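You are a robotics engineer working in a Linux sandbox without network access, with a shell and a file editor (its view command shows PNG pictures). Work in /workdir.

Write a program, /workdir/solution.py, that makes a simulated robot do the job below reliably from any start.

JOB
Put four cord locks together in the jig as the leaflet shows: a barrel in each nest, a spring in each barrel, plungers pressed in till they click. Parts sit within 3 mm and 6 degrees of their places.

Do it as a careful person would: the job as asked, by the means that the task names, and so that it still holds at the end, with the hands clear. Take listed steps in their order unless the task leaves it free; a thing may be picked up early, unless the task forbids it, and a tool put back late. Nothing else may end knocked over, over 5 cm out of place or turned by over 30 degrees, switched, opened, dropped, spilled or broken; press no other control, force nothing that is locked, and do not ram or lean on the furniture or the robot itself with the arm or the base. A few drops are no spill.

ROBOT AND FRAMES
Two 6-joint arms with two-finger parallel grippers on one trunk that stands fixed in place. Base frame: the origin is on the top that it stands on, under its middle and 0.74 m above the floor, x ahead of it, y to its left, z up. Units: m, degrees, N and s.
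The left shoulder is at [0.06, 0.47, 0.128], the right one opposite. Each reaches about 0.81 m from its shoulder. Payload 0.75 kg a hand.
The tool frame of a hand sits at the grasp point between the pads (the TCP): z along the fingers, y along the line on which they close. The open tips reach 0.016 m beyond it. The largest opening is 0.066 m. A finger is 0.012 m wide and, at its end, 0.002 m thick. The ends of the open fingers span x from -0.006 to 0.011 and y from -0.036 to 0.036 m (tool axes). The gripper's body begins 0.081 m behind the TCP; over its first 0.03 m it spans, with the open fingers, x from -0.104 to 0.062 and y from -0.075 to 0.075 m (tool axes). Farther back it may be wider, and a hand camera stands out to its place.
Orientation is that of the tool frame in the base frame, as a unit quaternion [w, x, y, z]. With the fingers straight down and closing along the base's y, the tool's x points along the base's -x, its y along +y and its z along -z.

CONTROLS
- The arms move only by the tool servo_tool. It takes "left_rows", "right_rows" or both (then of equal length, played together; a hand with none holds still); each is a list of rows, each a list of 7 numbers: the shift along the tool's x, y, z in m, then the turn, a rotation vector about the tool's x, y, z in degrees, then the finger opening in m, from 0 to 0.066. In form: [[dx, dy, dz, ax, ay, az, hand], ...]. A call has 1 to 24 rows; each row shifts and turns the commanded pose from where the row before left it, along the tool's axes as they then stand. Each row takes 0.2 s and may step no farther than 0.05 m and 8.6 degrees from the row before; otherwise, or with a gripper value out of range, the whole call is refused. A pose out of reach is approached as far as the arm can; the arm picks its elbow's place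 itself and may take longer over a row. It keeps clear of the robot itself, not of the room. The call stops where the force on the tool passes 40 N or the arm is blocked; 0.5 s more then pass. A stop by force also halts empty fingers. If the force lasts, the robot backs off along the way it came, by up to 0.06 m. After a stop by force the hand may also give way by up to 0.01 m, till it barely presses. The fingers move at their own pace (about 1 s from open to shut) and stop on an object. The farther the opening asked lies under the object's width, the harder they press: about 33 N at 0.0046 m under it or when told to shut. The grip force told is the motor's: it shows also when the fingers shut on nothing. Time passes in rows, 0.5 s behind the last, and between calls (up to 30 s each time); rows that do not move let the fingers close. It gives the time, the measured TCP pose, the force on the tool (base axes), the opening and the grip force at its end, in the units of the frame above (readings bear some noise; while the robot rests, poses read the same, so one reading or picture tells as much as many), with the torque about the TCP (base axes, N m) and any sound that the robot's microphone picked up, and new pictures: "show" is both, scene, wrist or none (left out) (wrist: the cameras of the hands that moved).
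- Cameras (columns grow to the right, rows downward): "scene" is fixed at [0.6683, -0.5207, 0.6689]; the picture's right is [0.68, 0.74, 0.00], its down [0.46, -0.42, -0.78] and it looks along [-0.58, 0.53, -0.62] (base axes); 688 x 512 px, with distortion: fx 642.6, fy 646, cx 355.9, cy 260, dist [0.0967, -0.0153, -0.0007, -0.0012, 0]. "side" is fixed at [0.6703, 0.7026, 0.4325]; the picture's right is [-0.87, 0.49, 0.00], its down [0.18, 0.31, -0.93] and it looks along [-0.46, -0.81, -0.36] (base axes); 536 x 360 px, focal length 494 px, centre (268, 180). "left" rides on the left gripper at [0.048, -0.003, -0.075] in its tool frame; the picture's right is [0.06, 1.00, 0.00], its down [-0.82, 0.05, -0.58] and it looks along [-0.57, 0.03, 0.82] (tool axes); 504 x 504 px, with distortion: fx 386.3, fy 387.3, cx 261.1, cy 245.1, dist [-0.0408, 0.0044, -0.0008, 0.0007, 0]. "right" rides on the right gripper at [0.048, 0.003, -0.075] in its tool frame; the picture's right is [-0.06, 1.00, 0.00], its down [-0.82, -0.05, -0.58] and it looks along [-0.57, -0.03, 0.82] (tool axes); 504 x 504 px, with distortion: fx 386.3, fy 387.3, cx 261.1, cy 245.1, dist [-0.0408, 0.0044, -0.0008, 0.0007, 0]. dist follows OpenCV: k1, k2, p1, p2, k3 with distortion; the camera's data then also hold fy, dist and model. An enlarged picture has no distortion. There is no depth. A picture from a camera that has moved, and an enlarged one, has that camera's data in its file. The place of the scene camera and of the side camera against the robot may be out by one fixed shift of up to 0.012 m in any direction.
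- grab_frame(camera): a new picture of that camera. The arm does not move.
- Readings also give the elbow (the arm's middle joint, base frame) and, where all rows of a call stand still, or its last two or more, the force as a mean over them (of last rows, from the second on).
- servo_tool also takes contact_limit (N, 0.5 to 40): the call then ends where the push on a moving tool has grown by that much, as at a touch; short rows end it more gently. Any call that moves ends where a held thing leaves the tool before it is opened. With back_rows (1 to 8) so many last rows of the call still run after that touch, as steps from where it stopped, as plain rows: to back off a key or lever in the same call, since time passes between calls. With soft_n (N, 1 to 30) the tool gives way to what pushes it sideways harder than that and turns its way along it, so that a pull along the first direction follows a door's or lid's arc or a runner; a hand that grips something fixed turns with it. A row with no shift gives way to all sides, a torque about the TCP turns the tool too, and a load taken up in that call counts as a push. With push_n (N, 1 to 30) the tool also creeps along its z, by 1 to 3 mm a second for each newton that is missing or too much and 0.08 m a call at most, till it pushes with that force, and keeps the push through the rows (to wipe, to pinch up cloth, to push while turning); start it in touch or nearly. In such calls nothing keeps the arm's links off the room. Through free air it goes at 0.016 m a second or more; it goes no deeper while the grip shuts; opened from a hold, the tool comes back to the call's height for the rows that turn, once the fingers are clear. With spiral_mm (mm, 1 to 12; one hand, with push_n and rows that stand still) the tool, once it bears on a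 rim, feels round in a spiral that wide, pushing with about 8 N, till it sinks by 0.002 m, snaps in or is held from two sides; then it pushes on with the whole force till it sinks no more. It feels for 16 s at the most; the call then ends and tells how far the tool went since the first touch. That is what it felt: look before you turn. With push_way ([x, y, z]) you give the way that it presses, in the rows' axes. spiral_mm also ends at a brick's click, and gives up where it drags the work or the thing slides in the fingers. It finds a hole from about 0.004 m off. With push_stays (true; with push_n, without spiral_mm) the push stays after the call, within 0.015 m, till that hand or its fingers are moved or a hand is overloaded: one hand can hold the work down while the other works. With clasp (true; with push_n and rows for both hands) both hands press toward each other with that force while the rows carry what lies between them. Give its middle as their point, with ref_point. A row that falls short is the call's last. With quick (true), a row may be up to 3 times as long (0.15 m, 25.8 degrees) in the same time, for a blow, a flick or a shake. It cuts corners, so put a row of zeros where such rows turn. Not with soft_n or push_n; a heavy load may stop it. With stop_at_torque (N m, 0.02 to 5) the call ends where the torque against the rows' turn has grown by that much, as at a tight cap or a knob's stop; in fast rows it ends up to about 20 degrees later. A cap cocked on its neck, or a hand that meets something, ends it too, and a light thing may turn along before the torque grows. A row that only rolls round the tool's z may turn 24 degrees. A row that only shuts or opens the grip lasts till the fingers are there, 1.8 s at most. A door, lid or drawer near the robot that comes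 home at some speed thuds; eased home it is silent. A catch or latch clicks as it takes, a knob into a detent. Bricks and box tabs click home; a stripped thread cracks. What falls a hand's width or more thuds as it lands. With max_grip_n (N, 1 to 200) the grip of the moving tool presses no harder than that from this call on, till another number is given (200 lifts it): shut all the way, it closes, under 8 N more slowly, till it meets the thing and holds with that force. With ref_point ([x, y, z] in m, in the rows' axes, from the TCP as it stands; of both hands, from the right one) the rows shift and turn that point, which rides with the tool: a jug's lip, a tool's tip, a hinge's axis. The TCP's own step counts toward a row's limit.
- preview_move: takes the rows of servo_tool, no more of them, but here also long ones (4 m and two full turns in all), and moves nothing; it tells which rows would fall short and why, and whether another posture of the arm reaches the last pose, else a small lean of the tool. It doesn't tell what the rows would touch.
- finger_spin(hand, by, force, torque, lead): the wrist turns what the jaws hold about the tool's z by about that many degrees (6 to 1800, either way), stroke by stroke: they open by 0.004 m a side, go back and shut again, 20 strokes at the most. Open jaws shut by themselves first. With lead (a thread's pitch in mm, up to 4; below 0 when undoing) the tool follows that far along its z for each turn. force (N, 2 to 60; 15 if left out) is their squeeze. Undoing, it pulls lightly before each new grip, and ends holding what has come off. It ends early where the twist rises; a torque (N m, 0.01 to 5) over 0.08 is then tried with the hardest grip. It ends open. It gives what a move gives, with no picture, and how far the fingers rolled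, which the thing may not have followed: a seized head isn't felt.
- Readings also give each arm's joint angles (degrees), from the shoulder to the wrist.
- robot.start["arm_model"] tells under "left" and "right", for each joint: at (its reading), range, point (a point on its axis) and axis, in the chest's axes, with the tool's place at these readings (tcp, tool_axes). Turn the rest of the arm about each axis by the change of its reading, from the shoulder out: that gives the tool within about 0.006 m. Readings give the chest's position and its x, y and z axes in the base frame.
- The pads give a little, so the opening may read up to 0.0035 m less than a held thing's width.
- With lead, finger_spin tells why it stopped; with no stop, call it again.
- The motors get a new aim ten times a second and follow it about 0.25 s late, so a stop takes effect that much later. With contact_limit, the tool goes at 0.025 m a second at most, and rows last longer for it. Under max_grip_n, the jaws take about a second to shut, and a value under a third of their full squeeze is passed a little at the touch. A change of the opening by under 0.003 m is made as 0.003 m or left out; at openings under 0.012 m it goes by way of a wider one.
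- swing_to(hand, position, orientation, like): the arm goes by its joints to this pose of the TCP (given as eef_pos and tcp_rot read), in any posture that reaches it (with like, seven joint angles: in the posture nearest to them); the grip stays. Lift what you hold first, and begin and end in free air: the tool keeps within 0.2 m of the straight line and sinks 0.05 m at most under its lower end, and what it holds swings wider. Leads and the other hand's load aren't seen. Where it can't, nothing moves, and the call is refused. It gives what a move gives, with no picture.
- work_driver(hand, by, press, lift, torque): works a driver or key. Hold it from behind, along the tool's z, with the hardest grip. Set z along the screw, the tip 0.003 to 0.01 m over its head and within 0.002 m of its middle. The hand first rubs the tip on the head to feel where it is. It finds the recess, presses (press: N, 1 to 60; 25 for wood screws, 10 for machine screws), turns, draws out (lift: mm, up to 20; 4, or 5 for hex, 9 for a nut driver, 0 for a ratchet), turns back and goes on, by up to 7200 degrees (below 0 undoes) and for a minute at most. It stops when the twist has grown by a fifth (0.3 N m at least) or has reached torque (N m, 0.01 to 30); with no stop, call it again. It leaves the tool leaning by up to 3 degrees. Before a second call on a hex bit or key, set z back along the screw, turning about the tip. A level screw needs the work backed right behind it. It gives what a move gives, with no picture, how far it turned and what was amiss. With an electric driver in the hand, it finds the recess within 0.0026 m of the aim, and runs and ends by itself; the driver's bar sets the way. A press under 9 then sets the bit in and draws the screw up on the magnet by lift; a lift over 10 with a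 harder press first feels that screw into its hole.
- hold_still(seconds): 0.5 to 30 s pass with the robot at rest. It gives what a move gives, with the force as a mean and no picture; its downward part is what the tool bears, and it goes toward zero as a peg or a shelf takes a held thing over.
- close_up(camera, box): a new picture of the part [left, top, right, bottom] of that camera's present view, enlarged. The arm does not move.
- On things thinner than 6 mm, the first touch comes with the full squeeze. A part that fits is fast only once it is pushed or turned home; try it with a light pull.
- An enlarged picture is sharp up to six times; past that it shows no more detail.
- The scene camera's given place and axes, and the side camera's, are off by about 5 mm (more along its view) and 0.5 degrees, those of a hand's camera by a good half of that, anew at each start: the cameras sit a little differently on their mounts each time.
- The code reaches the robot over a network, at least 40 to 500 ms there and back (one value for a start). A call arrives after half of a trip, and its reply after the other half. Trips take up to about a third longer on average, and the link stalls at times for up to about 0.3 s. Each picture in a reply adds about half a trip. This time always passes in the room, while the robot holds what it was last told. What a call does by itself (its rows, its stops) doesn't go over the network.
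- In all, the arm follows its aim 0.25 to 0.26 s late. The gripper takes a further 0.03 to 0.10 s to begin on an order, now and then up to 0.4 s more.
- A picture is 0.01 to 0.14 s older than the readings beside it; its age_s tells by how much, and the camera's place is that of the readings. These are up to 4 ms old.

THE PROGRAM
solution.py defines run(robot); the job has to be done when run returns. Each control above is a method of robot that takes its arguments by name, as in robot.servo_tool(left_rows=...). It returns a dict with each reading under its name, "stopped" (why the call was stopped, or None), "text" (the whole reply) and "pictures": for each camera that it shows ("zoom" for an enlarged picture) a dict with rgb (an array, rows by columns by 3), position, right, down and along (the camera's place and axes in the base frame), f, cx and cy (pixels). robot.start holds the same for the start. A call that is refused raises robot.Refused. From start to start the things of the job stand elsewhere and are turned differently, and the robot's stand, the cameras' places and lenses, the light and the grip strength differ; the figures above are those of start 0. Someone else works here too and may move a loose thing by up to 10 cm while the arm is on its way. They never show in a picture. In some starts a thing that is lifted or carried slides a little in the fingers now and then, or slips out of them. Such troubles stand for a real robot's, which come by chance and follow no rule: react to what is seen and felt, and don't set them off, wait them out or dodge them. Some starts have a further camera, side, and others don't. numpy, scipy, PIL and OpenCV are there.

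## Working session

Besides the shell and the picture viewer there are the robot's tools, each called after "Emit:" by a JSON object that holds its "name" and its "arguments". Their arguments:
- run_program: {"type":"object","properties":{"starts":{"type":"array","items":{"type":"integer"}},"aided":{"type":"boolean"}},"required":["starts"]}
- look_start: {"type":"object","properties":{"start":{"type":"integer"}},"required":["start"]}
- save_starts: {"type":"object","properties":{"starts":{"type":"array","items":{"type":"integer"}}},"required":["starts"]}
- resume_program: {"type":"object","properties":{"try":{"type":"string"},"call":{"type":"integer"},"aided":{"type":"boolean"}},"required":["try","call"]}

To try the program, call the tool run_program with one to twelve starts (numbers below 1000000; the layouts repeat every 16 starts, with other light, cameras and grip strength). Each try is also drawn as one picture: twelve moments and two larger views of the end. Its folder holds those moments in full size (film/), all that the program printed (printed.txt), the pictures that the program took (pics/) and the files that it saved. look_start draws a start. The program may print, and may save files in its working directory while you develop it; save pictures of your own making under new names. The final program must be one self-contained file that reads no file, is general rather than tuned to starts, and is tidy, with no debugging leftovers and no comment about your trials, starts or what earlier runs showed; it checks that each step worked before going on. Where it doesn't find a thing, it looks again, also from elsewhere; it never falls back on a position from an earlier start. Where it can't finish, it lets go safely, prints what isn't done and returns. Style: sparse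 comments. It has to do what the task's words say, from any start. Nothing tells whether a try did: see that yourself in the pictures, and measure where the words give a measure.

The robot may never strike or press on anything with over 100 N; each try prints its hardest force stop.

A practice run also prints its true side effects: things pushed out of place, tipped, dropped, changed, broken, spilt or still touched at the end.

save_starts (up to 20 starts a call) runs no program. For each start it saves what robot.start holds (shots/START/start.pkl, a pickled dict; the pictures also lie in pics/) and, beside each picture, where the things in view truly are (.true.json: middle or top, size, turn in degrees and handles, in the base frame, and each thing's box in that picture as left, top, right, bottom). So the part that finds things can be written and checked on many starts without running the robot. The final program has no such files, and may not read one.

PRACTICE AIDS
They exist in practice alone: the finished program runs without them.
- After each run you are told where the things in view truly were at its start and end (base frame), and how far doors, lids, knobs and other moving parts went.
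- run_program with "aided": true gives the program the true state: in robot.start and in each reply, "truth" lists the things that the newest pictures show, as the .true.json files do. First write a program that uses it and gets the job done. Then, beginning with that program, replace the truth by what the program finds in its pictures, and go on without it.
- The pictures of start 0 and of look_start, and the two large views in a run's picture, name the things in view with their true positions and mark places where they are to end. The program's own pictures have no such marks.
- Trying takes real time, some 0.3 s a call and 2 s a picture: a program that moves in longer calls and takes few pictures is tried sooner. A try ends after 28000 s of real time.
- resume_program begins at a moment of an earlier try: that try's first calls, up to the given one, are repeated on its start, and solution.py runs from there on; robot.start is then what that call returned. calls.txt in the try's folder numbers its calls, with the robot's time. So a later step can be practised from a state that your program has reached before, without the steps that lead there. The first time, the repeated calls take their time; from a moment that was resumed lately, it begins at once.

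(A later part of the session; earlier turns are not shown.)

```bash
cd /workdir && cat src/a_geom.py src/b_shape.py src/c_view.py src/d_kin.py
```

```text
"""Assembles four cord locks in the jig: barrels, then springs, then plungers.

The arms' readings are only roughly right, so every grasp and every insertion is steered by
the hand camera: shape models are fitted to the edges in its picture, which gives the part and
its target in one frame.
"""
import functools
import itertools

import cv2
import numpy as np
from scipy import ndimage
from scipy.spatial.transform import Rotation

MM = 0.001
DEG = np.pi / 180
UP = np.array([0.0, 0.0, 1.0])
DOWN = np.diag([-1.0, 1.0, -1.0])
WIDE = 0.066


# ---------------------------------------------------------------- poses

def pose(position=(0, 0, 0), rotation=None):
    T = np.eye(4)
    T[:3, 3] = position
    if rotation is not None:
        T[:3, :3] = rotation
    return T


def turn(vector):
    return Rotation.from_rotvec(vector).as_matrix()


def about(axis, angle):
    c, s, zero = np.cos(angle), np.sin(angle), np.zeros_like(angle, float)
    rows = [[c, zero, s], [zero, zero + 1, zero], [-s, zero, c]] if axis == 'y' else \
        [[c, -s, zero], [s, c, zero], [zero, zero, zero + 1]]
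    return np.moveaxis(np.array(rows), (0, 1), (-2, -1))


def rotvec(R):
    return Rotation.from_matrix(R[:3, :3]).as_rotvec()


def upright(x, y, z=0.0, yaw=0.0):
    return pose((x, y, z), turn(UP * yaw))


def inv(T):
    return pose(-T[:3, :3].T @ T[:3, 3], T[:3, :3].T)


def apply(T, points):
    return np.asarray(points) @ T[:3, :3].T + T[:3, 3]


def twist(T):
    return np.r_[T[:3, 3], rotvec(T)]


def untwist(v):
    return pose(v[:3], turn(v[3:]))


def shifted(T, shift):
    return pose(T[:3, 3] + shift, T[:3, :3])


def between(A, B, share):
    return pose(A[:3, 3] + share * (B[:3, 3] - A[:3, 3]), A[:3, :3] @ turn(share * rotvec(inv(A) @ B)))


def yaw_of(T):
    return np.arctan2(T[1, 0] - T[0, 1], T[0, 0] + T[1, 1])


def lean_of(T):
    return np.arccos(np.clip(T[2, 2], -1, 1))


def spread_of(shift, angle):
    return np.r_[np.broadcast_to(shift, 3) * MM, np.broadcast_to(angle, 3) * DEG]


def norm(v):
    return np.linalg.norm(v, axis=-1)


def unit(v):
    return v / np.maximum(norm(v), 1e-12)[..., None]


# ---------------------------------------------------------------- shapes

class Shape:
    """A skin over rounded rectangles (half x, half y, corner radius, z; mm), listed from the outside in.
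    A cord hole (half y, z, radius) shows as a circle on both long sides."""

    def __init__(self, rings, steps=3, creases=(), hole=None):
        rings = np.array(rings, float) * MM
        quarter = np.repeat(np.arange(4), steps + 1)
        angle = (quarter + np.tile(np.linspace(0, 1, steps + 1), 4)) * np.pi / 2
        side = np.array([(1, 1), (-1, 1), (-1, -1), (1, -1)])[quarter]
        grid = np.array([np.c_[side * (hx - r + 1e-6, hy - r + 1e-6) + r * np.c_[np.cos(angle), np.sin(angle)],
                               np.full(len(angle), z)] for hx, hy, r, z in rings])
        ahead = np.roll(grid, -1, axis=1)
        quads = np.stack([grid[:-1], ahead[:-1], ahead[1:], grid[1:]], axis=2)
        normals = unit(np.cross(quads[:, :, 2] - quads[:, :, 0], quads[:, :, 3] - quads[:, :, 1]))
        closed = np.concatenate([np.broadcast_to(-UP, normals[:1].shape), normals,
                                 np.broadcast_to(UP, normals[:1].shape)])
        crease = np.zeros(grid.shape[:2], bool)
        crease[list(creases)] = True
        self.vertices = grid.reshape(-1, 3)
        self.quads, self.normals = quads.reshape(-1, 4, 3), normals.reshape(-1, 3)
        self.start = np.concatenate([grid, grid[:-1]]).reshape(-1, 3)
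        self.end = np.concatenate([ahead, grid[1:]]).reshape(-1, 3)
        self.faces = np.stack([np.concatenate([closed[:-1], np.roll(normals, 1, axis=1)]).reshape(-1, 3),
                               np.concatenate([closed[1:], normals]).reshape(-1, 3)], axis=1)
        self.crease = np.r_[crease.ravel(), np.zeros(len(self.normals), bool)]
        for sign in (1, -1) if hole else ():
            circle = (about('y', np.arange(12) * np.pi / 6) @ UP * hole[2] + (0, sign * hole[0], hole[1])) * MM
            self.start, self.end = np.r_[self.start, circle], np.r_[self.end, np.roll(circle, 1, axis=0)]
            self.faces = np.r_[self.faces, np.tile((0, sign, 0), (12, 2, 1))]
            self.crease = np.r_[self.crease, np.ones(12, bool)]
        hx, hy, _, z = rings[-1]
        self.quads = np.concatenate([self.quads, [[(hx, hy, z), (-hx, hy, z), (-hx, -hy, z), (hx, -hy, z)]]])
        self.normals = np.concatenate([self.normals, [UP]])

    def edges(self, eye):
        """Indices of the outlines and creases that face the eye."""
        facing = np.einsum('nkj,nj->nk', self.faces, eye - self.start) > 0
        outline = facing[:, 0] != facing[:, 1]
        return np.flatnonzero(outline | (self.crease & facing.all(1)))

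    def hides(self, points, eye):
        front = np.einsum('nj,nj->n', self.normals, eye - self.quads[:, 0]) > 0
        quads, normals = self.quads[front], self.normals[front]
        rays = unit(eye - points)
        reach = (np.einsum('nj,nj->n', normals, quads[:, 0]) - points @ normals.T) / (rays @ normals.T + 1e-12)
        hit = reach > 0.3 * MM
        for k in range(4):
            inward = np.cross(normals, quads[:, (k + 1) % 4] - quads[:, k])
            hit &= points @ inward.T + reach * (rays @ inward.T) >= np.einsum('nj,nj->n', inward, quads[:, k])
        return hit.any(1)


class Wire:
    """Bare lines that are always in sight."""

    def __init__(self, lines):
        self.start, self.end, self.vertices = lines[:, 0], lines[:, 1], lines.reshape(-1, 3)

    def edges(self, eye):
        return np.arange(len(self.start))

    def hides(self, points, eye):
        return np.zeros(len(points), bool)


def finger_lines(opening):
    """Outer ridge, tip and inner ridge of each finger in the tool's frame."""
    lines = np.array([[(8.5, 2.5, 15.5), (14.7, 14.3, -14)], [(8.5, 0, 15.5), (-1.2, 0, 15.5)],
                      [(-1.2, 0, 15.5), (-15.2, 3.8, -24)]]) * MM + (0, opening / 2, 0)
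    return np.r_[lines, lines * (1, -1, 1)]


def hand_points(opening):
    """Points on the hand in the tool's frame, each with the room it needs."""
    half = opening / 2 / MM
    finger = [(x, half + y, z, room) for z, xs, ys, room in
              ((15.5, (-1, 8.5), (0, 2.5), 1), (0, (-7, 12), (1.5, 9), 3), (-14, (-12, 15), (3, 14.5), 4),
               (-40, (-21, 20), (5, 25), 7), (-66, (-30, 27), (5, 40), 9)) for x in xs for y in ys]
    rail = [(x, y, z, 10) for x in (-35, 0, 35) for y in (25, max(55, half + 42)) for z in (-81, -120)]
    bracket = [(x, y, z, 10) for x, z in ((-70, -81), (-104, -88), (-104, -120), (-80, -150), (62, -72), (62, -100))
               for y in (0, 24)]
    wrist = [(x, y, z, 10) for x, y in ((-38, 0), (-27, 27), (0, 38), (27, 27), (38, 0)) for z in (-160, -205)]
    points = np.array(finger + rail + bracket + wrist) * MM
    return np.r_[points, points * (1, -1, 1, 1)]


class Kind:
    """A sort of part. In mm: its half sizes, its height, how high up the fingers take it, and above the jig's plate
    the rim that it enters, its foot when it is let go and its foot at the end. `bar` is the score from which a
    patch of a picture counts as one."""

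    def __init__(self, name, shape, half, height, hold, rim, release, seat, bar):
        self.name, self.shape, self.bar, self.half = name, shape, bar, np.array(half) * MM
        self.height, self.hold, self.rim, self.release, self.seat = np.array([height, hold, rim, release, seat]) * MM
        self.round = half[0] == half[1]
        self.middle = UP * self.height / 2
        tipped = [(0, 0, 0), (90, 0, 0)] + ([] if self.round else [(0, 90, 0), (180, 0, 0)])
        self.rests = []
        for R in turn(np.array(tipped) * DEG):
            self.rests.append(pose(-R @ self.middle - UP * ((shape.vertices - self.middle) @ R[2]).min(), R))


BARREL = Kind('barrel', Shape([(11.4, 9.9, 2.8, 0), (12, 10.5, 3.4, 0.6), (12, 10.5, 3.4, 31.4), (11.4, 9.9, 2.8, 32),
                               (9.85, 8.25, 2.5, 32), (8.75, 7.15, 1.4, 30.9), (8.75, 7.15, 1.4, 14)],
                              creases=(2, 5), hole=(10.5, 24.75, 4.05)),
              half=(12, 10.5), height=32, hold=22, rim=11.6, release=0.5, seat=0, bar=1.3)
SPRING = Kind('spring', Shape([(5.8, 5.8, 5.8, 0.3), (6.3, 6.3, 6.3, 0.8), (6.3, 6.3, 6.3, 15.2),
                               (5.8, 5.8, 5.8, 15.7), (5.3, 5.3, 5.3, 15.2), (5.3, 5.3, 5.3, 0.8)], steps=5),
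              half=(6.3, 6.3), height=16, hold=13, rim=32, release=24.5, seat=3, bar=1.45)
PLUNGER = Kind('plunger', Shape([(7.8, 6.1, 1.4, 0), (8.4, 6.7, 2, 0.6), (8.4, 6.7, 2, 20), (10.5, 9, 3, 20),
                                 (10.5, 9, 3, 26.5), (9, 7.5, 1.5, 28)], creases=(4,), hole=(6.7, 9.75, 4)),
               half=(10.5, 9), height=28, hold=24, rim=32, release=21.5, seat=19, bar=1.4)
NEST = Shape([(17.5, 16, 2.5, 0), (17.5, 16, 2.5, 11.6), (13.85, 12.35, 1, 11.6), (12.35, 10.85, 0.2, 10.1),
              (12.35, 10.85, 0.2, 0)], creases=(1, 3))
PAD = np.array([3, 0, 13]) * MM
PITCH, PLATE, NEST_DEPTH = 56 * MM, 10 * MM, 11.6 * MM
NESTS = [upright((k - 1.5) * PITCH, 0) for k in range(4)]


# ---------------------------------------------------------------- pictures

class View:
    """One picture with its lens and the camera's pose."""
    BORDER = 60

    def __init__(self, picture):
        self.rgb = np.asarray(picture['rgb'], np.uint8)
        self.pose = pose(picture['position'], Rotation.from_matrix(
            np.array([picture['right'], picture['down'], picture['along']]).T).as_matrix())
        self.f = np.array([picture['f'], picture.get('fy', picture['f'])], float)
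        self.centre = np.array([picture['cx'], picture['cy']], float) - 0.5
        self.dist = np.array(picture.get('dist', np.zeros(5)), float)
        self.size = np.array(self.rgb.shape[1::-1])
        self.tone = cv2.GaussianBlur(np.log(self.rgb.astype(np.float32) + 20), (0, 0), 0.6)
        self.blind = np.zeros(self.rgb.shape[:2], np.uint8)

    def ridges(self):
        """For eight directions, where the picture has an edge across that direction."""
        dx, dy = (cv2.Sobel(self.tone, cv2.CV_32F, *order, scale=1.4 / 8) for order in ((1, 0), (0, 1)))
        maps = []
        for angle in np.arange(8) * np.pi / 8:
            slope = (dx * np.float32(np.cos(angle)) + dy * np.float32(np.sin(angle))) ** 2
            slope = slope[..., 0] + slope[..., 1] + slope[..., 2]
            clear = slope / (slope + 0.08 ** 2) * (self.blind == 0)
            maps.append(np.pad(cv2.GaussianBlur(clear, (0, 0), 1.2) - cv2.GaussianBlur(clear, (0, 0), 5), self.BORDER))
        return maps

    def project(self, points):
        """Pixels of points given in the camera's frame."""
        x, y = np.clip(points[:, :2] / np.maximum(points[:, 2:], 1e-4), -1.6, 1.6).T
        k1, k2, p1, p2, k3 = self.dist
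        r2 = x * x + y * y
        gain = 1 + r2 * (k1 + r2 * (k2 + r2 * k3))
        return np.c_[x * gain + 2 * p1 * x * y + p2 * (r2 + 2 * x * x),
                     y * gain + 2 * p2 * x * y + p1 * (r2 + 2 * y * y)] * self.f + self.centre

    def rays(self, pixels):
        matrix = np.array([[self.f[0], 0, self.centre[0]], [0, self.f[1], self.centre[1]], [0, 0, 1]])
        flat = cv2.undistortPoints(np.array(pixels, float).reshape(-1, 1, 2), matrix, self.dist)[:, 0]
        return np.c_[flat, np.ones(len(flat))]

    def on_plane(self, pixels, height):
        rays = self.rays(pixels) @ self.pose[:3, :3].T
        return self.pose[:3, 3] + rays * (height - self.pose[2, 3]) / np.minimum(rays[:, 2:], -0.05)

    def mask_fingers(self, tool, opening):
        self.blind[:] = 0
        for outer, tip, inner in self.project(apply(tool, finger_lines(opening).reshape(-1, 3))).reshape(2, 3, 2, 2):
            ends = [line[0] + 1000 * unit(line[1] - line[0]) for line in (inner, outer)]
            cv2.fillPoly(self.blind, [np.array([outer[0], *tip, *ends], np.int32)], 1)
        self.blind = cv2.dilate(self.blind, np.ones((7, 7), np.uint8))
        self.__dict__.pop('ridges', None)

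    def sees(self, pixels, margin=3):
        inside = ((pixels >= margin) & (pixels <= self.size - 1 - margin)).all(1)
        col, row = np.clip(np.round(pixels).astype(int), 0, self.size - 1).T
        return inside & (self.blind[row, col] == 0)


def sample(image, pixels):
    pixels = pixels.astype(np.float32)
    return cv2.remap(image, pixels[..., 0], pixels[..., 1], cv2.INTER_LINEAR, borderMode=cv2.BORDER_REPLICATE)


class Outline:
    """Points on the visible edges of a rigid group [(shape, place in the group)] standing at T in the camera."""

    def __init__(self, view, group, T, others=(), spacing=4.0):
        points, along, edge = [], [], []
        for number, (shape, place) in enumerate(group):
            ids = shape.edges(inv(T @ place)[:3, 3])
            start, end = apply(place, shape.start[ids]), apply(place, shape.end[ids])
            length = norm(view.project(apply(T, end)) - view.project(apply(T, start)))
            count = np.minimum(np.round(length / spacing + 0.2), 60).astype(int)
            which = np.repeat(np.arange(len(ids)), count)
            share = (np.arange(len(which)) - np.repeat(np.cumsum(count) - count, count) + 0.5) / count[which]
            points.append(start[which] + share[:, None] * (end - start)[which])
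            along.append(unit(end - start)[which])
            edge.append(ids[which] + 10000 * number)
        points, along, edge = np.concatenate(points), np.concatenate(along), np.concatenate(edge)
        seen = apply(T, points)
        keep = view.sees(view.project(seen)) & (seen[:, 2] > 0.02)
        for shape, at in [(shape, T @ place) for shape, place in group] + list(others):
            pixels, cover = view.project(seen), view.project(apply(at, shape.vertices))
            near = keep & ((pixels >= cover.min(0) - 1) & (pixels <= cover.max(0) + 1)).all(1)
            if near.any():
                keep[near] = ~shape.hides(apply(inv(at), seen[near]), inv(at)[:3, 3])
        self.view, self.points, self.along, self.edge = view, points[keep], along[keep], edge[keep]

    def pixels(self, T):
        return self.view.project(apply(T, self.points))

    def normals(self, T):
        step = unit(self.view.project(apply(T, self.points + self.along * 1e-4)) - self.pixels(T))
        return np.c_[step[:, 1], -step[:, 0]]

    def slopes(self, T, offsets):
        """Contrast across each point at the given offsets, averaged with its neighbours on the same edge."""
        pixels, normals = self.pixels(T), self.normals(T)
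        spots = pixels[:, None] + offsets[None, :, None] * normals[:, None]
        slope = sample(self.view.tone, spots + 0.7 * normals[:, None]) - \
            sample(self.view.tone, spots - 0.7 * normals[:, None])
        total, count = slope.copy(), np.ones(len(slope))
        for k in (-2, -1, 1, 2):
            same = np.roll(self.edge, k) == self.edge
            total[same] += np.roll(slope, k, axis=0)[same]
            count += same
        return norm(total) / count[:, None]

    def jacobian(self, T):
        pixels, normals = self.pixels(T), self.normals(T)
        return np.stack([np.einsum('nj,nj->n', self.pixels(T @ untwist(step)) - pixels, normals)
                         for step in np.eye(6) * 1e-5], axis=1) / 1e-5

    def misses(self, T, reach):
        """For each point the offset to the likeliest edge in the picture, and how clear that edge is."""
        offsets = np.arange(-reach - 1, reach + 1.01, 0.5)
        slope = self.slopes(T, offsets)
        inner = slope[:, 1:-1]
        peak = (inner >= slope[:, :-2]) & (inner > slope[:, 2:])
        worth = peak * inner / (inner + 0.15) * np.exp(-0.5 * (offsets[1:-1] / (0.6 * reach)) ** 2)
        best = worth.argmax(1) + 1
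        low, mid, high = (slope[np.arange(len(slope)), best + k] for k in (-1, 0, 1))
        miss = offsets[best] + 0.25 * np.clip((high - low) / np.maximum(2 * mid - low - high, 1e-6), -2, 2)
        return miss, (worth.max(1) > 0) * mid ** 2 / (mid ** 2 + 0.06 ** 2)


class Fit:
    """Moves a group from T until its edges lie on the picture's. `spread` tells how far T may be off."""

    def __init__(self, view, group, T, spread, others=(), reaches=(8, 6, 4, 3, 2, 2), prior=None):
        prior = T if prior is None else prior
        stiffness = np.diag(np.asarray(spread, float) ** -2)
        self.T, self.support, self.count, self.cov = T, 0.0, 0, np.linalg.inv(stiffness)
        for reach in reaches:
            outline = Outline(view, group, T, others)
            if len(outline.points) < 12:
                return
            miss, clear = outline.misses(T, reach)
            J, off, step = outline.jacobian(T), twist(inv(prior) @ T), np.zeros(6)
            for width in np.linspace(0.6, 0.25, 5) * reach:
                weight = clear / (1 + ((miss - J @ step) / width) ** 2) ** 2 / (0.6 * reach) ** 2
                normal = J.T @ (J * weight[:, None]) + stiffness
                step = np.linalg.solve(normal, J.T @ (weight * miss) - stiffness @ off)
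            T = T @ untwist(step)
        self.T, self.count, self.cov = T, len(miss), np.linalg.inv(normal)
        self.support = float(np.mean(clear * np.exp(-0.5 * ((miss - J @ step) / 0.7) ** 2)))


def search(view, group, seeds, spread, others=(), radius=20, keep=3, prior=None):
    """Slides each seed's outline over the picture, fits from the best few places and returns the best fit."""
    found, width = [], 2 * radius + 1
    for T in seeds:
        outline = Outline(view, group, T, others)
        if len(outline.points) < 12:
            continue
        normals = outline.normals(T)
        ways = np.round(np.arctan2(normals[:, 1], normals[:, 0]) / (np.pi / 8)).astype(int) % 8
        corners = np.round(outline.pixels(T)).astype(int) + View.BORDER - radius
        score = sum(view.ridges[way][row:row + width, col:col + width] for way, (col, row) in zip(ways, corners))
        depth = apply(T, outline.points)[:, 2].mean()
        for row, col in np.argwhere((score == ndimage.maximum_filter(score, 7)) & (score >= 0.6 * score.max())):
            shift = np.r_[(np.array([col, row]) - radius) / view.f * depth, 0]
            found.append((score[row, col] / (len(ways) + 10), shifted(T, shift), T if prior is None else prior))
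    found.sort(key=lambda entry: -entry[0])
    fits = [Fit(view, group, start, spread, others, prior=centre) for _, start, centre in found[:keep]]
    return max(fits, key=lambda fit: fit.support, default=None)


# ---------------------------------------------------------------- kinematics

class Chain:
    """Joints: heading, upper arm's lean, elbow, forearm roll, wrist pitch, wrist roll."""

    def __init__(self, model, chest):
        points = np.array(model['point'], float)
        self.shoulder = points[1] + chest
        self.upper, self.fore = norm(points[3] - points[1]), norm(points[5] - points[3])
        self.hand = norm(np.array(model['tcp']) - points[5])

    def forward(self, q):
        """The tool's pose for one set of joints or for many."""
        q = np.asarray(q).T
        R = about('z', q[0]) @ about('y', q[1])
        elbow = self.shoulder + R[..., 2] * self.upper
        R = R @ about('y', q[2])
        wrist = elbow + R[..., 2] * self.fore
        R = R @ about('z', q[3]) @ about('y', q[4]) @ about('z', q[5])
        T = np.zeros(R.shape[:-2] + (4, 4))
        T[..., :3, :3], T[..., :3, 3], T[..., 3, 3] = R, wrist + R[..., 2] * self.hand, 1
        return T

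    def inverse(self, T):
        """Joints for one pose or for many; one that is out of reach gives a stretched elbow."""
        x, y, z = (T[..., :3, 3] - T[..., :3, 2] * self.hand - self.shoulder).T
        out = np.hypot(x, y)
        bend = np.arccos(np.clip((out ** 2 + z ** 2 - self.upper ** 2 - self.fore ** 2)
                                 / (2 * self.upper * self.fore), -1, 1))
        lean = np.arctan2(out, z) - np.arctan2(self.fore * np.sin(bend), self.upper + self.fore * np.cos(bend))
        heading = np.arctan2(y, x)
        R = np.swapaxes(about('z', heading) @ about('y', lean + bend), -1, -2) @ T[..., :3, :3]
        return np.array([heading, lean, bend, np.arctan2(R[..., 1, 2], R[..., 0, 2]),
                         np.arccos(np.clip(R[..., 2, 2], -1, 1)), np.arctan2(R[..., 2, 1], -R[..., 2, 0])]).T
```

```bash
cd /workdir && cat src/e_arm.py src/f_room.py
```

```text
# ---------------------------------------------------------------- arms

class Trouble(Exception):
    """A step did not go as planned."""


class Calibration:
    """Kalman filter for what parts each arm's readings from the truth, and for the jig's place."""
    ARM = np.r_[np.full(6, 2 * DEG), 3 * DEG, 3 * DEG, DEG, DEG, spread_of(1.5, 0.3)]

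    def __init__(self):
        self.state = np.zeros(2 * len(self.ARM) + 3)
        self.cov = np.diag(np.r_[self.ARM, self.ARM, 0.3, 0.3, 1] ** 2)

    def jig(self, state=None):
        x, y, yaw = (self.state if state is None else state)[-3:]
        return upright(x, y, PLATE, yaw)

    def guesses(self, count):
        return np.random.default_rng(0).multivariate_normal(self.state, self.cov, count)

    def update(self, residual, noise):
        state = self.state
        for _ in range(3):
            miss = residual(state)
            J = np.array([residual(state + step) - miss for step in np.eye(len(state)) * 1e-6]).T / 1e-6
            miss = miss + J @ (self.state - state)
            weight = np.linalg.inv(J @ self.cov @ J.T + noise)
            gain = self.cov @ J.T @ weight
            state = self.state - gain @ miss
        if miss @ weight @ miss > 40:
            return False
        cov = self.cov - gain @ J @ self.cov
        self.state, self.cov = state, (cov + cov.T) / 2
        return True


class Friction:
    """How far each joint's command has to lead the joint, by posture and by the way it moves; learnt on the go."""
    SCALE = np.array([0.15, 0.6, 0.4, 0.1, 0.25, 0.2])[:, None, None] * DEG

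    def __init__(self):
        self.weights = np.array([(0, 0, 0.2, 0), (-1, -1.6, 1.1, 0.45), (-0.2, 0, 0.5, 0), (0, 0, 0.1, 0),
                                 (0, 0, 0.35, 0), (0, 0, 0.25, 0)]) * DEG
        self.cov = np.eye(4) * self.SCALE ** 2

    @staticmethod
    def terms(q, way):
        out = np.full(6, np.sin(q[1]) - 0.5)
        return np.c_[np.ones(6), out, way, way * out]

    def lead(self, q, way):
        return (self.weights * self.terms(q, way)).sum(1)

    def learn(self, q, way, lead):
        for joint in np.flatnonzero(way):
            terms, scale = self.terms(q, way)[joint], self.SCALE[joint, 0, 0]
            cov = self.cov[joint] + np.diag([1, 0, 1, 0]) * (0.06 * scale) ** 2
            gain = cov @ terms / (terms @ cov @ terms + (0.12 * scale) ** 2)
            self.weights[joint] += gain * (lead[joint] - self.weights[joint] @ terms)
            self.cov[joint] = cov - np.outer(gain, terms @ cov)


class Arm:
    """One arm. Poses and joints given to it are true ones; it turns them into what the motors should read."""
    STILL = np.array([0.03, 0.03, 0.04, 0.1, 0.08, 0.15]) * DEG
    SOFT = np.array([1, 1, 1, 4, 4, 4])
    PACE = np.array([4, 4, 5, 7, 7, 7.5]) * DEG

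    def __init__(self, robot, name, calibration):
        self.robot, self.name, self.calibration = robot, name, calibration
        self.side = 1 if name == 'left' else -1
        self.terms = slice(0, 16) if name == 'left' else slice(16, 32)
        self.chain = Chain(robot.start['arm_model'][name], np.array(robot.start['chest position']))
        self.friction = Friction()
        self.note(robot.start)
        self.command = self.chain.forward(self.read)
        self.mount = inv(self.command) @ View(robot.start['pictures'][name]).pose
        self.mount_known, self.sightings = False, 0
        self.grip = WIDE
        self.load, self.hold, self.width, self.parked = None, None, None, False

    def note(self, reply):
        w, x, y, z = reply[self.name + '_tcp_rot']
        self.read = self.chain.inverse(pose(reply[self.name + '_eef_pos'], Rotation.from_quat([x, y, z, w]).as_matrix()))
        self.opening, self.force = reply[self.name + '_opening'], np.array(reply[self.name + '_ft_force'])
        self.reply = reply

    def bend(self, q, state=None):
        terms = (self.calibration.state if state is None else state)[self.terms]
        fore = self.chain.fore * np.sin(q[1] + q[2])
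        loads = (0, self.chain.upper * np.sin(q[1]) + fore - 0.4, fore - 0.29, np.sin(q[3]) * np.sin(q[4]),
                 np.sin(q[1] + q[2] + q[4]), 0)
        return terms[:6] + np.r_[0, terms[6:10], 0] * loads

    @property
    def q(self):
        return self.read + self.bend(self.read)

    def tool(self, state=None):
        terms = (self.calibration.state if state is None else state)[self.terms]
        return self.chain.forward(self.read + self.bend(self.read, state)) @ untwist(terms[10:])

    def joints(self, T):
        return self.chain.inverse(T @ inv(untwist(self.calibration.state[self.terms][10:])))

    def reading(self, q):
        return q - self.bend(q - self.bend(q - self.bend(q)))

    def swing(self, q):
        """Goes to a nearby pose by an absolute order, after which the commanded pose is known again."""
        read = self.reading(q)
        self.command = self.chain.forward(read + self.friction.lead(read, np.zeros(6)))
        self.note(self.robot.swing_to(hand=self.name, position=self.command[:3, 3].tolist(), orientation=np.roll(
            Rotation.from_matrix(self.command[:3, :3]).as_quat(), 1).tolist(), like=self.reply[self.name + '_joint angles']))

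    def drive(self, aims, **options):
        rows = []
        for goal in self.chain.forward(aims):
            start, step = self.command, twist(inv(self.command) @ goal)
            count = int(max(norm(step[:3]) / 0.047, norm(step[3:]) / (8.3 * DEG))) + 1
            for k in range(count):
                # The robot rounds each row, so the commanded pose is kept up with rounded steps.
                step = twist(inv(self.command) @ between(start, goal, (k + 1) / count))
                shift, angles = step[:3].round(4), (step[3:] / DEG).round(2)
                self.command = self.command @ pose(shift, turn(angles * DEG))
                rows.append([*shift.tolist(), *angles.tolist(), float(self.grip)])
        for first in range(0, len(rows), 24):
            self.note(self.robot.servo_tool(**{self.name + '_rows': rows[first:first + 24]}, **options))
            if self.reply['stopped']:
                self.command = self.chain.forward(self.read)
                raise Trouble(self.reply['stopped'])

    def follow(self, path, free=True):
        """Runs through joint positions, leading each joint by its friction, and then takes the lead off."""
        anchor, way, aims = self.read, np.zeros(6), []
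        for read in map(self.reading, path):
            moving = np.abs(read - anchor) > self.STILL
            way, anchor = np.where(moving, np.sign(read - anchor), way), np.where(moving, read, anchor)
            if not aims:
                aims.append(self.read + self.friction.lead(self.read, way))
            aims.append(read + self.friction.lead(read, way))
        self.drive(aims + [aims[-1]] * 2 + [read + self.friction.lead(read, np.zeros(6))])
        if free and np.abs(read - self.read).max() < 3 * DEG:
            self.friction.learn(read, way, aims[-1] - self.read)

    def travel(self, corners):
        corners = np.array([self.q, *corners])
        marks = np.r_[0, np.cumsum(np.abs(np.diff(corners, axis=0) / self.PACE).max(1) + 1e-6)]
        steps = np.r_[0.3, 0.7, np.ones(max(int(marks[-1]) - 1, 0)), 0.7, 0.3]
        at = np.cumsum(steps) / steps.sum() * marks[-1]
        self.follow(np.array([np.interp(at, marks, joint) for joint in corners.T]).T)

    def line(self, T, step=8 * MM, free=True):
        start = self.tool()
        gap = twist(inv(start) @ T)
        count = int(max(norm(gap[:3]), norm(gap[3:]) * 0.1) / step) + 1
        self.follow([self.joints(between(start, T, (k + 1) / count)) for k in range(count)], free)

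    def lower(self, T, step=2.5 * MM, give=6 * MM):
        """Goes straight down to a pose in steps, each of which also takes out the sideways error. What a step
        falls short by turns into a vertical push, until that reaches `give`. Returns the height that is left."""
        def joints(height):
            return self.joints(shifted(T, UP * height))

        height = self.tool()[2, 3] - T[2, 3]
        ahead = max(height - step, 0)
        moves = joints(ahead) - self.q
        aim = self.reading(joints(ahead))
        aim = aim + self.friction.lead(aim, np.sign(moves) * (np.abs(moves) > self.STILL))
        levers = (self.chain.forward(self.q + np.eye(6) * 1e-4)[:, 2, 3] - self.chain.forward(self.q)[2, 3]) / 1e-4
        push, owed = -levers * self.SOFT / (levers ** 2 @ self.SOFT), 0.0
        for _ in range(int((height + give) / step) + 8):
            self.drive([aim] * 2)
            height = self.tool()[2, 3] - T[2, 3]
            error = joints(height) - self.q
            note('   lower', round(height / MM, 1), round(owed / MM, 1), twist(inv(T) @ self.tool())[[0, 1, 3, 4, 5]] / spread_of(1, 1)[1:][[0, 1, 2, 3, 4]], self.force, self.heard())
            short, owed = height - ahead, owed + height - ahead
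            if height < 0.7 * MM or owed > give or self.heard() or self.force[2] > 32:
                break
            aim = aim + joints(max(height - step, 0)) - joints(ahead) + push * short + 0.7 * error
            ahead = max(height - step, 0)
        return height

    def heard(self):
        return 'heard:' in self.reply['text'] and self.reply['text'].split('heard:')[1].split('\n')[0].strip()

    def relax(self):
        self.drive([self.read + self.friction.lead(self.read, np.zeros(6))] * 2)

    def rise(self, height):
        self.line(shifted(self.tool(), UP * height), free=False)

    def set_fingers(self, opening, **options):
        self.grip = opening
        self.drive([self.chain.inverse(self.command)] * 2, **options)

    def look(self):
        view = View(self.robot.grab_frame(camera=self.name)['pictures'][self.name])
        if not self.mount_known:
            self.find_fingers(view)
        view.pose = self.tool() @ self.mount
        view.mask_fingers(inv(self.mount), self.opening)
        return view

    def find_fingers(self, view):
        """The fingertips in the picture tell how the camera sits on the hand."""
        group, given = [(Wire(finger_lines(self.opening)), np.eye(4))], inv(self.mount)
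        seeds = [shifted(given, given[:3, 3] * farther) for farther in np.linspace(-0.14, 0.14, 15)]
        fit = search(view, group, seeds, spread_of(3, 0.3), radius=35, prior=given)
        if fit and fit.support > 0.75:
            self.mount, self.mount_known = inv(fit.T), True


# ---------------------------------------------------------------- free space

def table_mask(view):
    """The pixels that show the bare green top."""
    red, green, blue = np.moveaxis(cv2.GaussianBlur(view.tone, (0, 0), 1.2), 2, 0)
    tint = green - (red + blue) / 2
    likely = (tint > 0.08) & (green > red - 0.03) & (green > blue) & (view.blind == 0)
    return likely & (tint > 0.5 * np.median(tint[likely])) if likely.mean() > 0.02 else likely & False


class Room:
    """What the hands keep clear of. Where no bare top has been seen, something tall may stand."""
    CELL, TALL, STEEP = 6 * MM, 0.275, 2.6
    LOW, HIGH = np.array([-170, -30, 12, -80, 12, -168]) * DEG, np.array([170, 76, 160, 80, 121, 168]) * DEG
    TRUNK = [(0, 0, 0.048, 0.045), (0, 0, 0.04, 0.1), (0.06, 0.47, 0.1, 0.025), (0.06, -0.47, 0.1, 0.025),
             (0.06, 0.47, 0.06, 0.17), (0.06, -0.47, 0.06, 0.17)]
    MAST = np.array([0, 0, 0.097]), unit(np.array([-0.162, 0, 0.476])), 0.02

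    def __init__(self):
        self.cells = np.stack(np.meshgrid(np.arange(-0.3, 0.65, self.CELL), np.arange(-0.6, 0.6, self.CELL), 0,
                                          indexing='ij'), axis=-1)[:, :, 0]
        self.bare = np.zeros(self.cells.shape[:2], bool)
        self.looks = np.zeros(self.bare.shape)
        self.inside = np.ones(self.bare.shape)

    def shown(self, view, camera, cells):
        """The cells' pixels from a camera pose, and how well (0 to 1) each is seen."""
        points = apply(inv(camera), cells)
        pixels = view.project(points)
        sharp = np.clip((0.6 - norm(points)) / 0.25, 0, 1) * (camera[2, 3] > 0.5 * norm(points))
        return pixels, sharp * (view.sees(pixels, 8) & (points[:, 2] > 0))

    def add(self, view, sure=True):
        pixels, sharp = self.shown(view, view.pose, self.cells.reshape(-1, 3))
        pixels, sharp = pixels.reshape(*self.bare.shape, 2), sharp.reshape(self.bare.shape)
        self.looks += sharp
        if sure:
            self.mark(ndimage.binary_opening((sample(table_mask(view).astype(np.float32), pixels) > 0.9) & (sharp > 0)))

    def clear(self, T, radius):
        self.mark(norm(self.cells[..., :2] - T[:2, 3]) < radius)

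    def mark(self, bare):
        self.bare |= bare
        if self.bare.any():
            self.inside = self.CELL * (ndimage.distance_transform_edt(~self.bare)
                                       - ndimage.distance_transform_edt(self.bare))

    def clearance(self, arm, qs, points, posts):
        """Per set of joints, the room to spare (m) for the given points of the hand and for the joints.
        Posts are upright cylinders: x, y, radius, height."""
        qs = np.asarray(qs)
        T = arm.chain.forward(qs)
        at = np.einsum('nij,pj->npi', T[:, :3, :3], points[:, :3]) + T[:, None, :3, 3]
        z = at[..., 2]
        index = np.moveaxis(at[..., :2] - self.cells[0, 0, :2], -1, 0) / self.CELL
        inside = ndimage.map_coordinates(self.inside, index, order=1, mode='nearest')
        gap = np.minimum(z, np.maximum((z - self.STEEP * inside) / np.hypot(1, self.STEEP), z - self.TALL))
        for x, y, radius, height in self.TRUNK + list(posts):
            gap = np.minimum(gap, np.maximum(np.hypot(at[..., 0] - x, at[..., 1] - y) - radius, z - height))
        foot, axis, radius = self.MAST
        gap = np.minimum(gap, norm(np.cross(at - foot, axis)) - radius)
        read = qs - arm.bend(arm.q)
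        limits = 0.02 + 0.3 * np.minimum(read - self.LOW, self.HIGH - read).min(1)
        # An upper arm that leans back sweeps the space behind the shoulder, which no camera shows.
        back, heading = np.maximum(11 * DEG - qs[:, 1], 0), -arm.side * qs[:, 0]
        behind = (0.32 * np.sin(back) + 0.02) * np.sin(heading) + 0.03 * np.abs(np.cos(heading))
        return np.minimum.reduce([(gap - points[:, 3]).min(1), np.where(limits < 0.02, limits - 0.02, 1),
                                  2 * (0.095 - behind)])

    def route(self, arm, goal, points, posts):
        """Corners of a clear path in joint space from where the arm is."""
        start, random = arm.q, np.random.default_rng(0)
        ends = self.clearance(arm, [start, goal], points, posts)

        def cost(corners):
            legs = [np.linspace(a, b, int(np.abs((b - a) / arm.PACE).max() * 2.5) + 2)
                    for a, b in zip([start, *corners], corners)]
            qs = np.concatenate(legs)
            tips = arm.chain.forward(qs)[:, :3, 3]
            wanted = np.minimum.reduce([np.full(len(qs), 12 * MM), ends[0] + 0.15 * norm(tips - tips[0]),
                                        ends[1] + 0.15 * norm(tips - tips[-1])])
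            short = (wanted - self.clearance(arm, qs, points, posts)).max()
            return len(qs) / 100 + max(short, 0) / MM, short

        best = [goal]
        score, short = cost(best)
        for attempt in range(400):
            if short < 0.5 * MM and (attempt == 0 or attempt > 40):
                break
            corners = best[:-1] if attempt % 2 and len(best) > 1 else \
                [start + share * (goal - start) for share in np.sort(random.uniform(0, 1, 2))]
            stray = random.normal(size=(2, 6)) * (10, 10, 12, 3, 10, 25) * DEG * random.choice((0.2, 0.5, 1, 2))
            corners = [*(corners + stray), goal]
            trial = cost(corners)
            if trial[0] < score:
                best, (score, short) = corners, trial
        if short > 8 * MM:
            raise Trouble('no clear way for the %s arm' % arm.name)
        return best
```

```bash
cd /workdir && cat src/g_parts.py src/h_job.py
```

```text
# ---------------------------------------------------------------- loose parts

def disc(diameter):
    return cv2.getStructuringElement(cv2.MORPH_ELLIPSE, (int(diameter) | 1,) * 2)


def spot_parts(view, table, cell=1.5):
    """Dark or orange patches of the parts' widths in the picture as seen from straight above."""
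    steps = np.arange(-330, 330, cell) * MM
    cells = np.stack(np.meshgrid(view.pose[0, 3] + steps, view.pose[1, 3] + steps, 0.012, indexing='ij'), -1)[:, :, 0]
    points = apply(inv(view.pose), cells.reshape(-1, 3))
    pixels = view.project(points)
    seen = view.sees(pixels) & (points[:, 2] > 0) & (norm(points) < min(0.46, 2.2 * view.pose[2, 3]))
    seen = seen.reshape(cells.shape[:2])
    red, green, blue = np.moveaxis(sample(view.tone, pixels.reshape(*seen.shape, 2)), 2, 0)
    light = np.where(seen, green, 0).astype(np.float32)
    narrow, wide = (cv2.morphologyEx(light, cv2.MORPH_BLACKHAT, disc(size / cell)) * seen for size in (21, 44))
    orange = np.clip(np.minimum(red - green, red - blue - 0.15), 0, 0.4) * seen
    bare = sample(table.astype(np.float32), pixels.reshape(*seen.shape, 2)) * seen
    on_top = cv2.blur(bare, (35, 35)) > 0.35 * cv2.blur(seen.astype(np.float32), (35, 35))
    for kind, image, blur, least in ((PLUNGER, orange, 6, 0.12), (BARREL, wide, 8, 0.22), (SPRING, narrow, 4, 0.13)):
        image = cv2.GaussianBlur(image, (0, 0), blur / cell)
        peaks = (image == cv2.dilate(image, disc(3.5 * blur / cell))) & (image > least) & seen & on_top
        for spot in cells[peaks][np.argsort(-image[peaks])]:
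            yield kind, spot


def silhouette(view, shape, T):
    mask = np.zeros(view.blind.shape, np.uint8)
    if T[2, 3] > 0.03:
        cv2.fillConvexPoly(mask, cv2.convexHull(np.int32(view.project(apply(T, shape.vertices)) + 0.5)), 1)
    return mask


def stands_out(view, table, kind, T):
    """How far the picture shows the part's colour inside its outline and something else, best the top, around it."""
    body, size = silhouette(view, kind.shape, T), view.f[0] * MM / max(T[2, 3], 0.05)
    inside = (cv2.erode(body, disc(2 * size + 2)) > 0) & (view.blind == 0)
    around = (cv2.dilate(body, disc(9 * size + 4)) > cv2.dilate(body, disc(3 * size + 2))) & (view.blind == 0)
    if inside.sum() < 20 or around.sum() < 20:
        return 0
    red, green, blue = np.moveaxis(view.tone, 2, 0)
    if kind is PLUNGER:
        alike = red - green > 0.12
    else:
        alike = (green < (np.percentile(green[around], 60) + np.percentile(green[inside], 35)) / 2) & (red - green < 0.15)
    return alike[inside].mean() - alike[around].mean() + 0.4 * (table[around].mean() - table[inside].mean())


class Part:
    """A loose part as one picture shows it."""

    def __init__(self, kind, view, fit):
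        self.kind, self.T, self.support = kind, view.pose @ fit.T, fit.support
        self.middle, self.distance = apply(self.T, kind.middle), norm(fit.T[:3, 3])
        self.standing = self.T[2, 2] > 0.9

    def post(self):
        corners = apply(self.T, self.kind.shape.vertices)
        return (*self.middle[:2], norm(corners[:, :2] - self.middle[:2]).max(), corners[:, 2].max())


def evidence(fit):
    return (fit.support - 0.35) * np.sqrt(fit.count)


def fit_part(view, kind, spot, floor, rests, others=()):
    """The best fit of a part that rests near a spot in one of the given ways."""
    fits = []
    for rest in rests:
        level = abs(rest[2, 2]) > 0.5
        yaws = [0] if kind.round and level else np.arange(0, 180 if level or kind.round else 360, 20) * DEG
        height = floor + apply(rest, kind.middle)[2]
        eye = view.pose[:3, 3]
        x, y, _ = eye + (spot - eye) * (height - eye[2]) / (spot[2] - eye[2])
        group, spread = [(kind.shape, rest)], spread_of((8, 8, 2.5), (1, 1, 15) if level else (3, 3, 15))
        best = search(view, group, [inv(view.pose) @ upright(x, y, floor, yaw) for yaw in yaws], spread, others,
                      radius=min(int(view.f[0] * 7 * MM / norm(spot - eye)), 40))
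        if best is None:
            continue
        rivals = [best]
        if level and not kind.round:
            seen = view.pose @ best.T
            across = upright(*seen[:2, 3], floor, yaw_of(seen) + np.pi / 2)
            rivals.append(Fit(view, group, inv(view.pose) @ across, spread, others))
        for fit in rivals:
            fit.T = fit.T @ rest
        fits += rivals
    return max(fits, key=evidence, default=None)


def find_parts(view, taken, thorough=False):
    """The loose parts in a picture, but for what lies within the mask."""
    table, taken, parts = table_mask(view), taken.copy(), []

    def credit(kind, fit):
        if not fit or fit.support < 0.42 or view.sees(view.project(apply(fit.T, kind.shape.vertices))).mean() < 0.7:
            return -1
        return fit.support + stands_out(view, table, kind, fit.T) - kind.bar

    for kind, spot in spot_parts(view, table):
        col, row = np.round(view.project(apply(inv(view.pose), [spot]))[0]).astype(int)
        if taken[row, col]:
            continue
        fit = fit_part(view, kind, spot, 0, kind.rests[:1])
        score, near = credit(kind, fit), norm(spot - view.pose[:3, 3]) < 0.22
        if (score < 0 and (near or thorough)) or (near and thorough):
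            other = fit_part(view, kind, spot, 0, kind.rests[1:])
            if credit(kind, other) > max(score, 0.1) + 0.05 and (score < 0 or evidence(other) > evidence(fit)):
                fit, score = other, credit(kind, other)
        if score > 0:
            parts.append(Part(kind, view, fit))
            taken |= cv2.dilate(silhouette(view, kind.shape, fit.T), disc(5))
    return parts


# ---------------------------------------------------------------- the bench

def spot_jig(view):
    """A first guess at the jig's pose in the camera: four blue patches in a row at the nests' pitch."""
    red, green, blue = np.moveaxis(view.tone, 2, 0)
    mask = ((blue - red > 0.3) & (blue - green > 0.12) & (view.blind == 0)).astype(np.uint8)
    count, _, stats, _ = cv2.connectedComponentsWithStats(cv2.morphologyEx(mask, cv2.MORPH_CLOSE, np.ones((3, 3))))
    boxes = stats[1:][stats[1:, 4] > 80]
    if len(boxes) < 4:
        return
    spots = view.on_plane(boxes[:, :2] + boxes[:, 2:4] / 2, PLATE + NEST_DEPTH / 2)
    for a, b in itertools.combinations(spots, 2):
        scale = 3 * PITCH / norm(b - a)
        if 0.8 < scale < 1.25 and all(norm(spots - (a + (b - a) * k / 3)).min() < 10 * MM for k in (1, 2)):
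            T = inv(view.pose) @ upright(*(a + b)[:2] / 2, PLATE, np.arctan2(*(b - a)[1::-1]))
            yield pose(T[:3, 3] * scale, T[:3, :3])


class Bench:
    """What is known of the jig and the parts, and how to find out more."""

    def __init__(self, robot):
        self.robot, self.calibration, self.room = robot, Calibration(), Room()
        self.arms = [Arm(robot, name, self.calibration) for name in ('left', 'right')]
        self.jig_known = False
        self.parts = []
        self.filled = [[] for _ in NESTS]
        self.view = None

    # ------------------------------------------------------------ getting about

    def posts(self, skip=None):
        posts = []
        for number, nest in enumerate(NESTS if self.jig_known else []):
            x, y = (self.calibration.jig() @ nest)[:2, 3]
            posts += [(x, y, 0.04, PLATE), (x, y, 0.021, PLATE + NEST_DEPTH)]
            if number != skip:
                posts += [(x, y, 0.015, PLATE + kind.seat + kind.height) for kind in self.filled[number]]
        return posts + [part.post() for part in self.parts if part is not skip]

    def points(self, arm):
        points = hand_points(max(arm.opening, arm.grip))
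        if arm.load:
            corners = apply(arm.hold, arm.load.shape.vertices[::5])
            points = np.r_[points, np.c_[corners, np.full(len(corners), MM)]]
        return points

    def go(self, arm, q):
        arm.travel(self.room.route(arm, q, self.points(arm), self.posts()))

    def park(self, arm):
        self.go(arm, arm.joints(pose((0.36, 0.44 * arm.side, 0.32), DOWN)))
        arm.parked = True

    def wake(self, arm):
        """Straight up from the first pose, and to the side."""
        toward = arm.tool()[:3, 3] - arm.chain.shoulder
        q = arm.joints(pose(np.r_[arm.chain.shoulder[:2] + unit(toward[:2]) * np.clip(norm(toward[:2]), 0.33, 0.4), 0.32],
                            arm.tool()[:3, :3]))
        arm.swing(q)
        self.park(arm)

    def vantage(self, arm, aim, distance, yaws, row=-0.3):
        """The best clear joints from which the camera shows a point at this distance above the fingers."""
        options = [(yaw, tilt) for yaw in yaws for tilt in np.array([0, -15, 15, 30, 45]) * DEG]
        spot = apply(arm.mount, unit(np.array([0, row, 1])) * distance)
        turns = [about('z', yaw) @ DOWN @ about('y', -tilt) for yaw, tilt in options]
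        qs = arm.joints(np.array([pose(aim - R @ spot, R) for R in turns]))
        room = self.room.clearance(arm, qs, self.points(arm), self.posts())
        cost = np.abs(np.array(options)[:, 1]) / (15 * DEG) + np.abs((qs - arm.q) / arm.PACE).max(1) / 15 \
            + np.maximum(20 * MM - room, 0) / (5 * MM)
        if room[cost.argmin()] < 3 * MM:
            raise Trouble('no clear place to look from')
        return qs[cost.argmin()]

    def look(self, arm):
        self.view = arm.look()
        return self.view

    def in_hand(self, arm):
        return [(arm.load.shape, inv(arm.mount) @ arm.hold)] if arm.load else []

    def explore(self, arm, centre, width, heights=(0.2, 0.32)):
        """Looks from the clear spot that shows most of what has been seen least around the centre."""
        poses = np.array([pose((x, arm.side * y, z), about('z', yaw * DEG) @ DOWN @ about('y', tilt * DEG))
                          for x in np.arange(-0.04, 0.4, 0.08) for y in np.arange(0.02, 0.4, 0.08) for z in heights
                          for yaw in range(0, 360, 45) for tilt in (0, 20)])
        qs = arm.joints(poses)
        clear = self.room.clearance(arm, qs, self.points(arm), self.posts()) > 15 * MM
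        if not clear.any():
            raise Trouble('no clear place to look from')
        cells = self.room.cells[::4, ::4].reshape(-1, 3)
        worth = np.exp(-(norm(cells[:, :2] - centre) / width) ** 4) * 0.2 ** self.room.looks[::4, ::4].ravel()
        view = self.view or self.look(arm)
        gains = [self.room.shown(view, T @ arm.mount, cells)[1] @ worth / (60 + np.abs((q - arm.q) / arm.PACE).max())
                 for T, q in zip(poses[clear], qs[clear])]
        self.go(arm, qs[clear][np.argmax(gains)])
        return self.look(arm)

    # ------------------------------------------------------------ the jig

    def jig_group(self):
        return [(NEST, nest) for nest in NESTS] + [(kind.shape, shifted(nest, UP * kind.seat))
                                                   for nest, kinds in zip(NESTS, self.filled)
                                                   for kind in kinds if kind is not SPRING]

    def see_jig(self, arm, view):
        """Fits the jig in a picture and refines the calibration by it."""
        calibration, group, spread, others = self.calibration, self.jig_group(), spread_of(10, 3), self.in_hand(arm)

        def expected(state):
            return inv(arm.tool(state) @ arm.mount) @ calibration.jig(state)

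        def in_sight(T):
            return view.sees(view.project(apply(T, [nest[:3, 3] for nest in NESTS]))).sum()

        fit = search(view, group, [expected(calibration.state)], spread, others, 30) if arm.sightings > 2 else None
        if not fit or fit.support < 0.72:
            seeds = [expected(state) for state in calibration.guesses(30)] if self.jig_known else []
            # Until the arm is known, a part of the row could be taken for another.
            if not arm.sightings:
                seeds = [T for T in seeds + list(spot_jig(view)) if in_sight(T) == 4]
            fit = search(view, group, seeds, spread, others, radius=40, keep=6)
        if not fit or fit.support < (0.55 if arm.sightings > 2 else 0.68) or fit.count < 90 or lean_of(view.pose @ fit.T) > 15 * DEG \
                or (not arm.sightings and in_sight(fit.T) < 4):
            return None
        seen = view.pose @ fit.T
        if not self.jig_known:
            calibration.state[-3:], self.jig_known = (*seen[:2, 3], yaw_of(seen)), True
        elif seen[:3, 0] @ calibration.jig()[:3, 0] < 0:
            fit = Fit(view, group, fit.T @ upright(0, 0, 0, np.pi), spread, reaches=(2,))
        noise = 2 * fit.cov + np.diag(spread_of(0.5, 0.2) ** 2)
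        if not calibration.update(lambda state: twist(inv(expected(state)) @ fit.T), noise):
            return None
        arm.sightings += 1
        view.pose = arm.tool() @ arm.mount
        return fit

    def calibrate(self, arm):
        for attempt in range(8):
            centre = self.calibration.jig()[:2, 3] if self.jig_known else (0.15, 0)
            view = self.explore(arm, centre, 0.1 + 0.04 * attempt, heights=(0.32,))
            found = self.see_jig(arm, view)
            self.room.add(view, sure=found)
            if found:
                break
        else:
            raise Trouble('the jig was not found')
        for nest, along in itertools.product(NESTS, (-0.02, 0.02)):
            self.room.clear(self.calibration.jig() @ nest @ upright(along, 0), 0.045)
        for distance, along, turned in ((0.26, 0, 0), (0.19, 0.03, 35), (0.17, -0.03, -30)):
            jig = self.calibration.jig()
            across = yaw_of(jig) + (turned + np.array([90, 270])) * DEG
            self.go(arm, self.vantage(arm, apply(jig, (along, 0, 0)), distance, across))
            view = self.look(arm)
            if self.see_jig(arm, view) and arm.sightings > 2:
                self.see_parts(arm, view)

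    # ------------------------------------------------------------ the parts

    def see_parts(self, arm, view, thorough=False):
        """Brings the list of loose parts and the map up to date by a picture."""
        self.room.add(view)
        jig = inv(view.pose) @ self.calibration.jig()
        taken = np.zeros_like(view.blind)
        for shape, T in [(shape, jig @ place) for shape, place in self.jig_group()] + self.in_hand(arm):
            taken |= silhouette(view, shape, T)
        found = find_parts(view, cv2.dilate(taken, disc(7)), thorough)
        table = table_mask(view)
        for old in list(self.parts):
            T = inv(view.pose) @ old.T
            if 0.05 < T[2, 3] < old.distance + 0.1 and view.sees(view.project(apply(T, old.kind.shape.vertices))).all() \
                    and table[silhouette(view, old.kind.shape, T) > 0].mean() > 0.9 \
                    and stands_out(view, table, old.kind, T) < 0.25:
                self.parts.remove(old)
        for part in found:
            same = [old for old in self.parts
                    if norm(old.middle[:2] - part.middle[:2]) < 0.9 * (old.kind.half[1] + part.kind.half[1]) + 2 * MM]
            if all(part.distance < old.distance + 0.04 for old in same):
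                self.parts = [old for old in self.parts if old not in same] + [part]
                self.room.clear(pose(part.middle), 0.026)
        return found

    def survey(self, arm, centre, width, thorough=False):
        view = self.explore(arm, centre, width)
        self.see_jig(arm, view)
        self.see_parts(arm, view, thorough)
```

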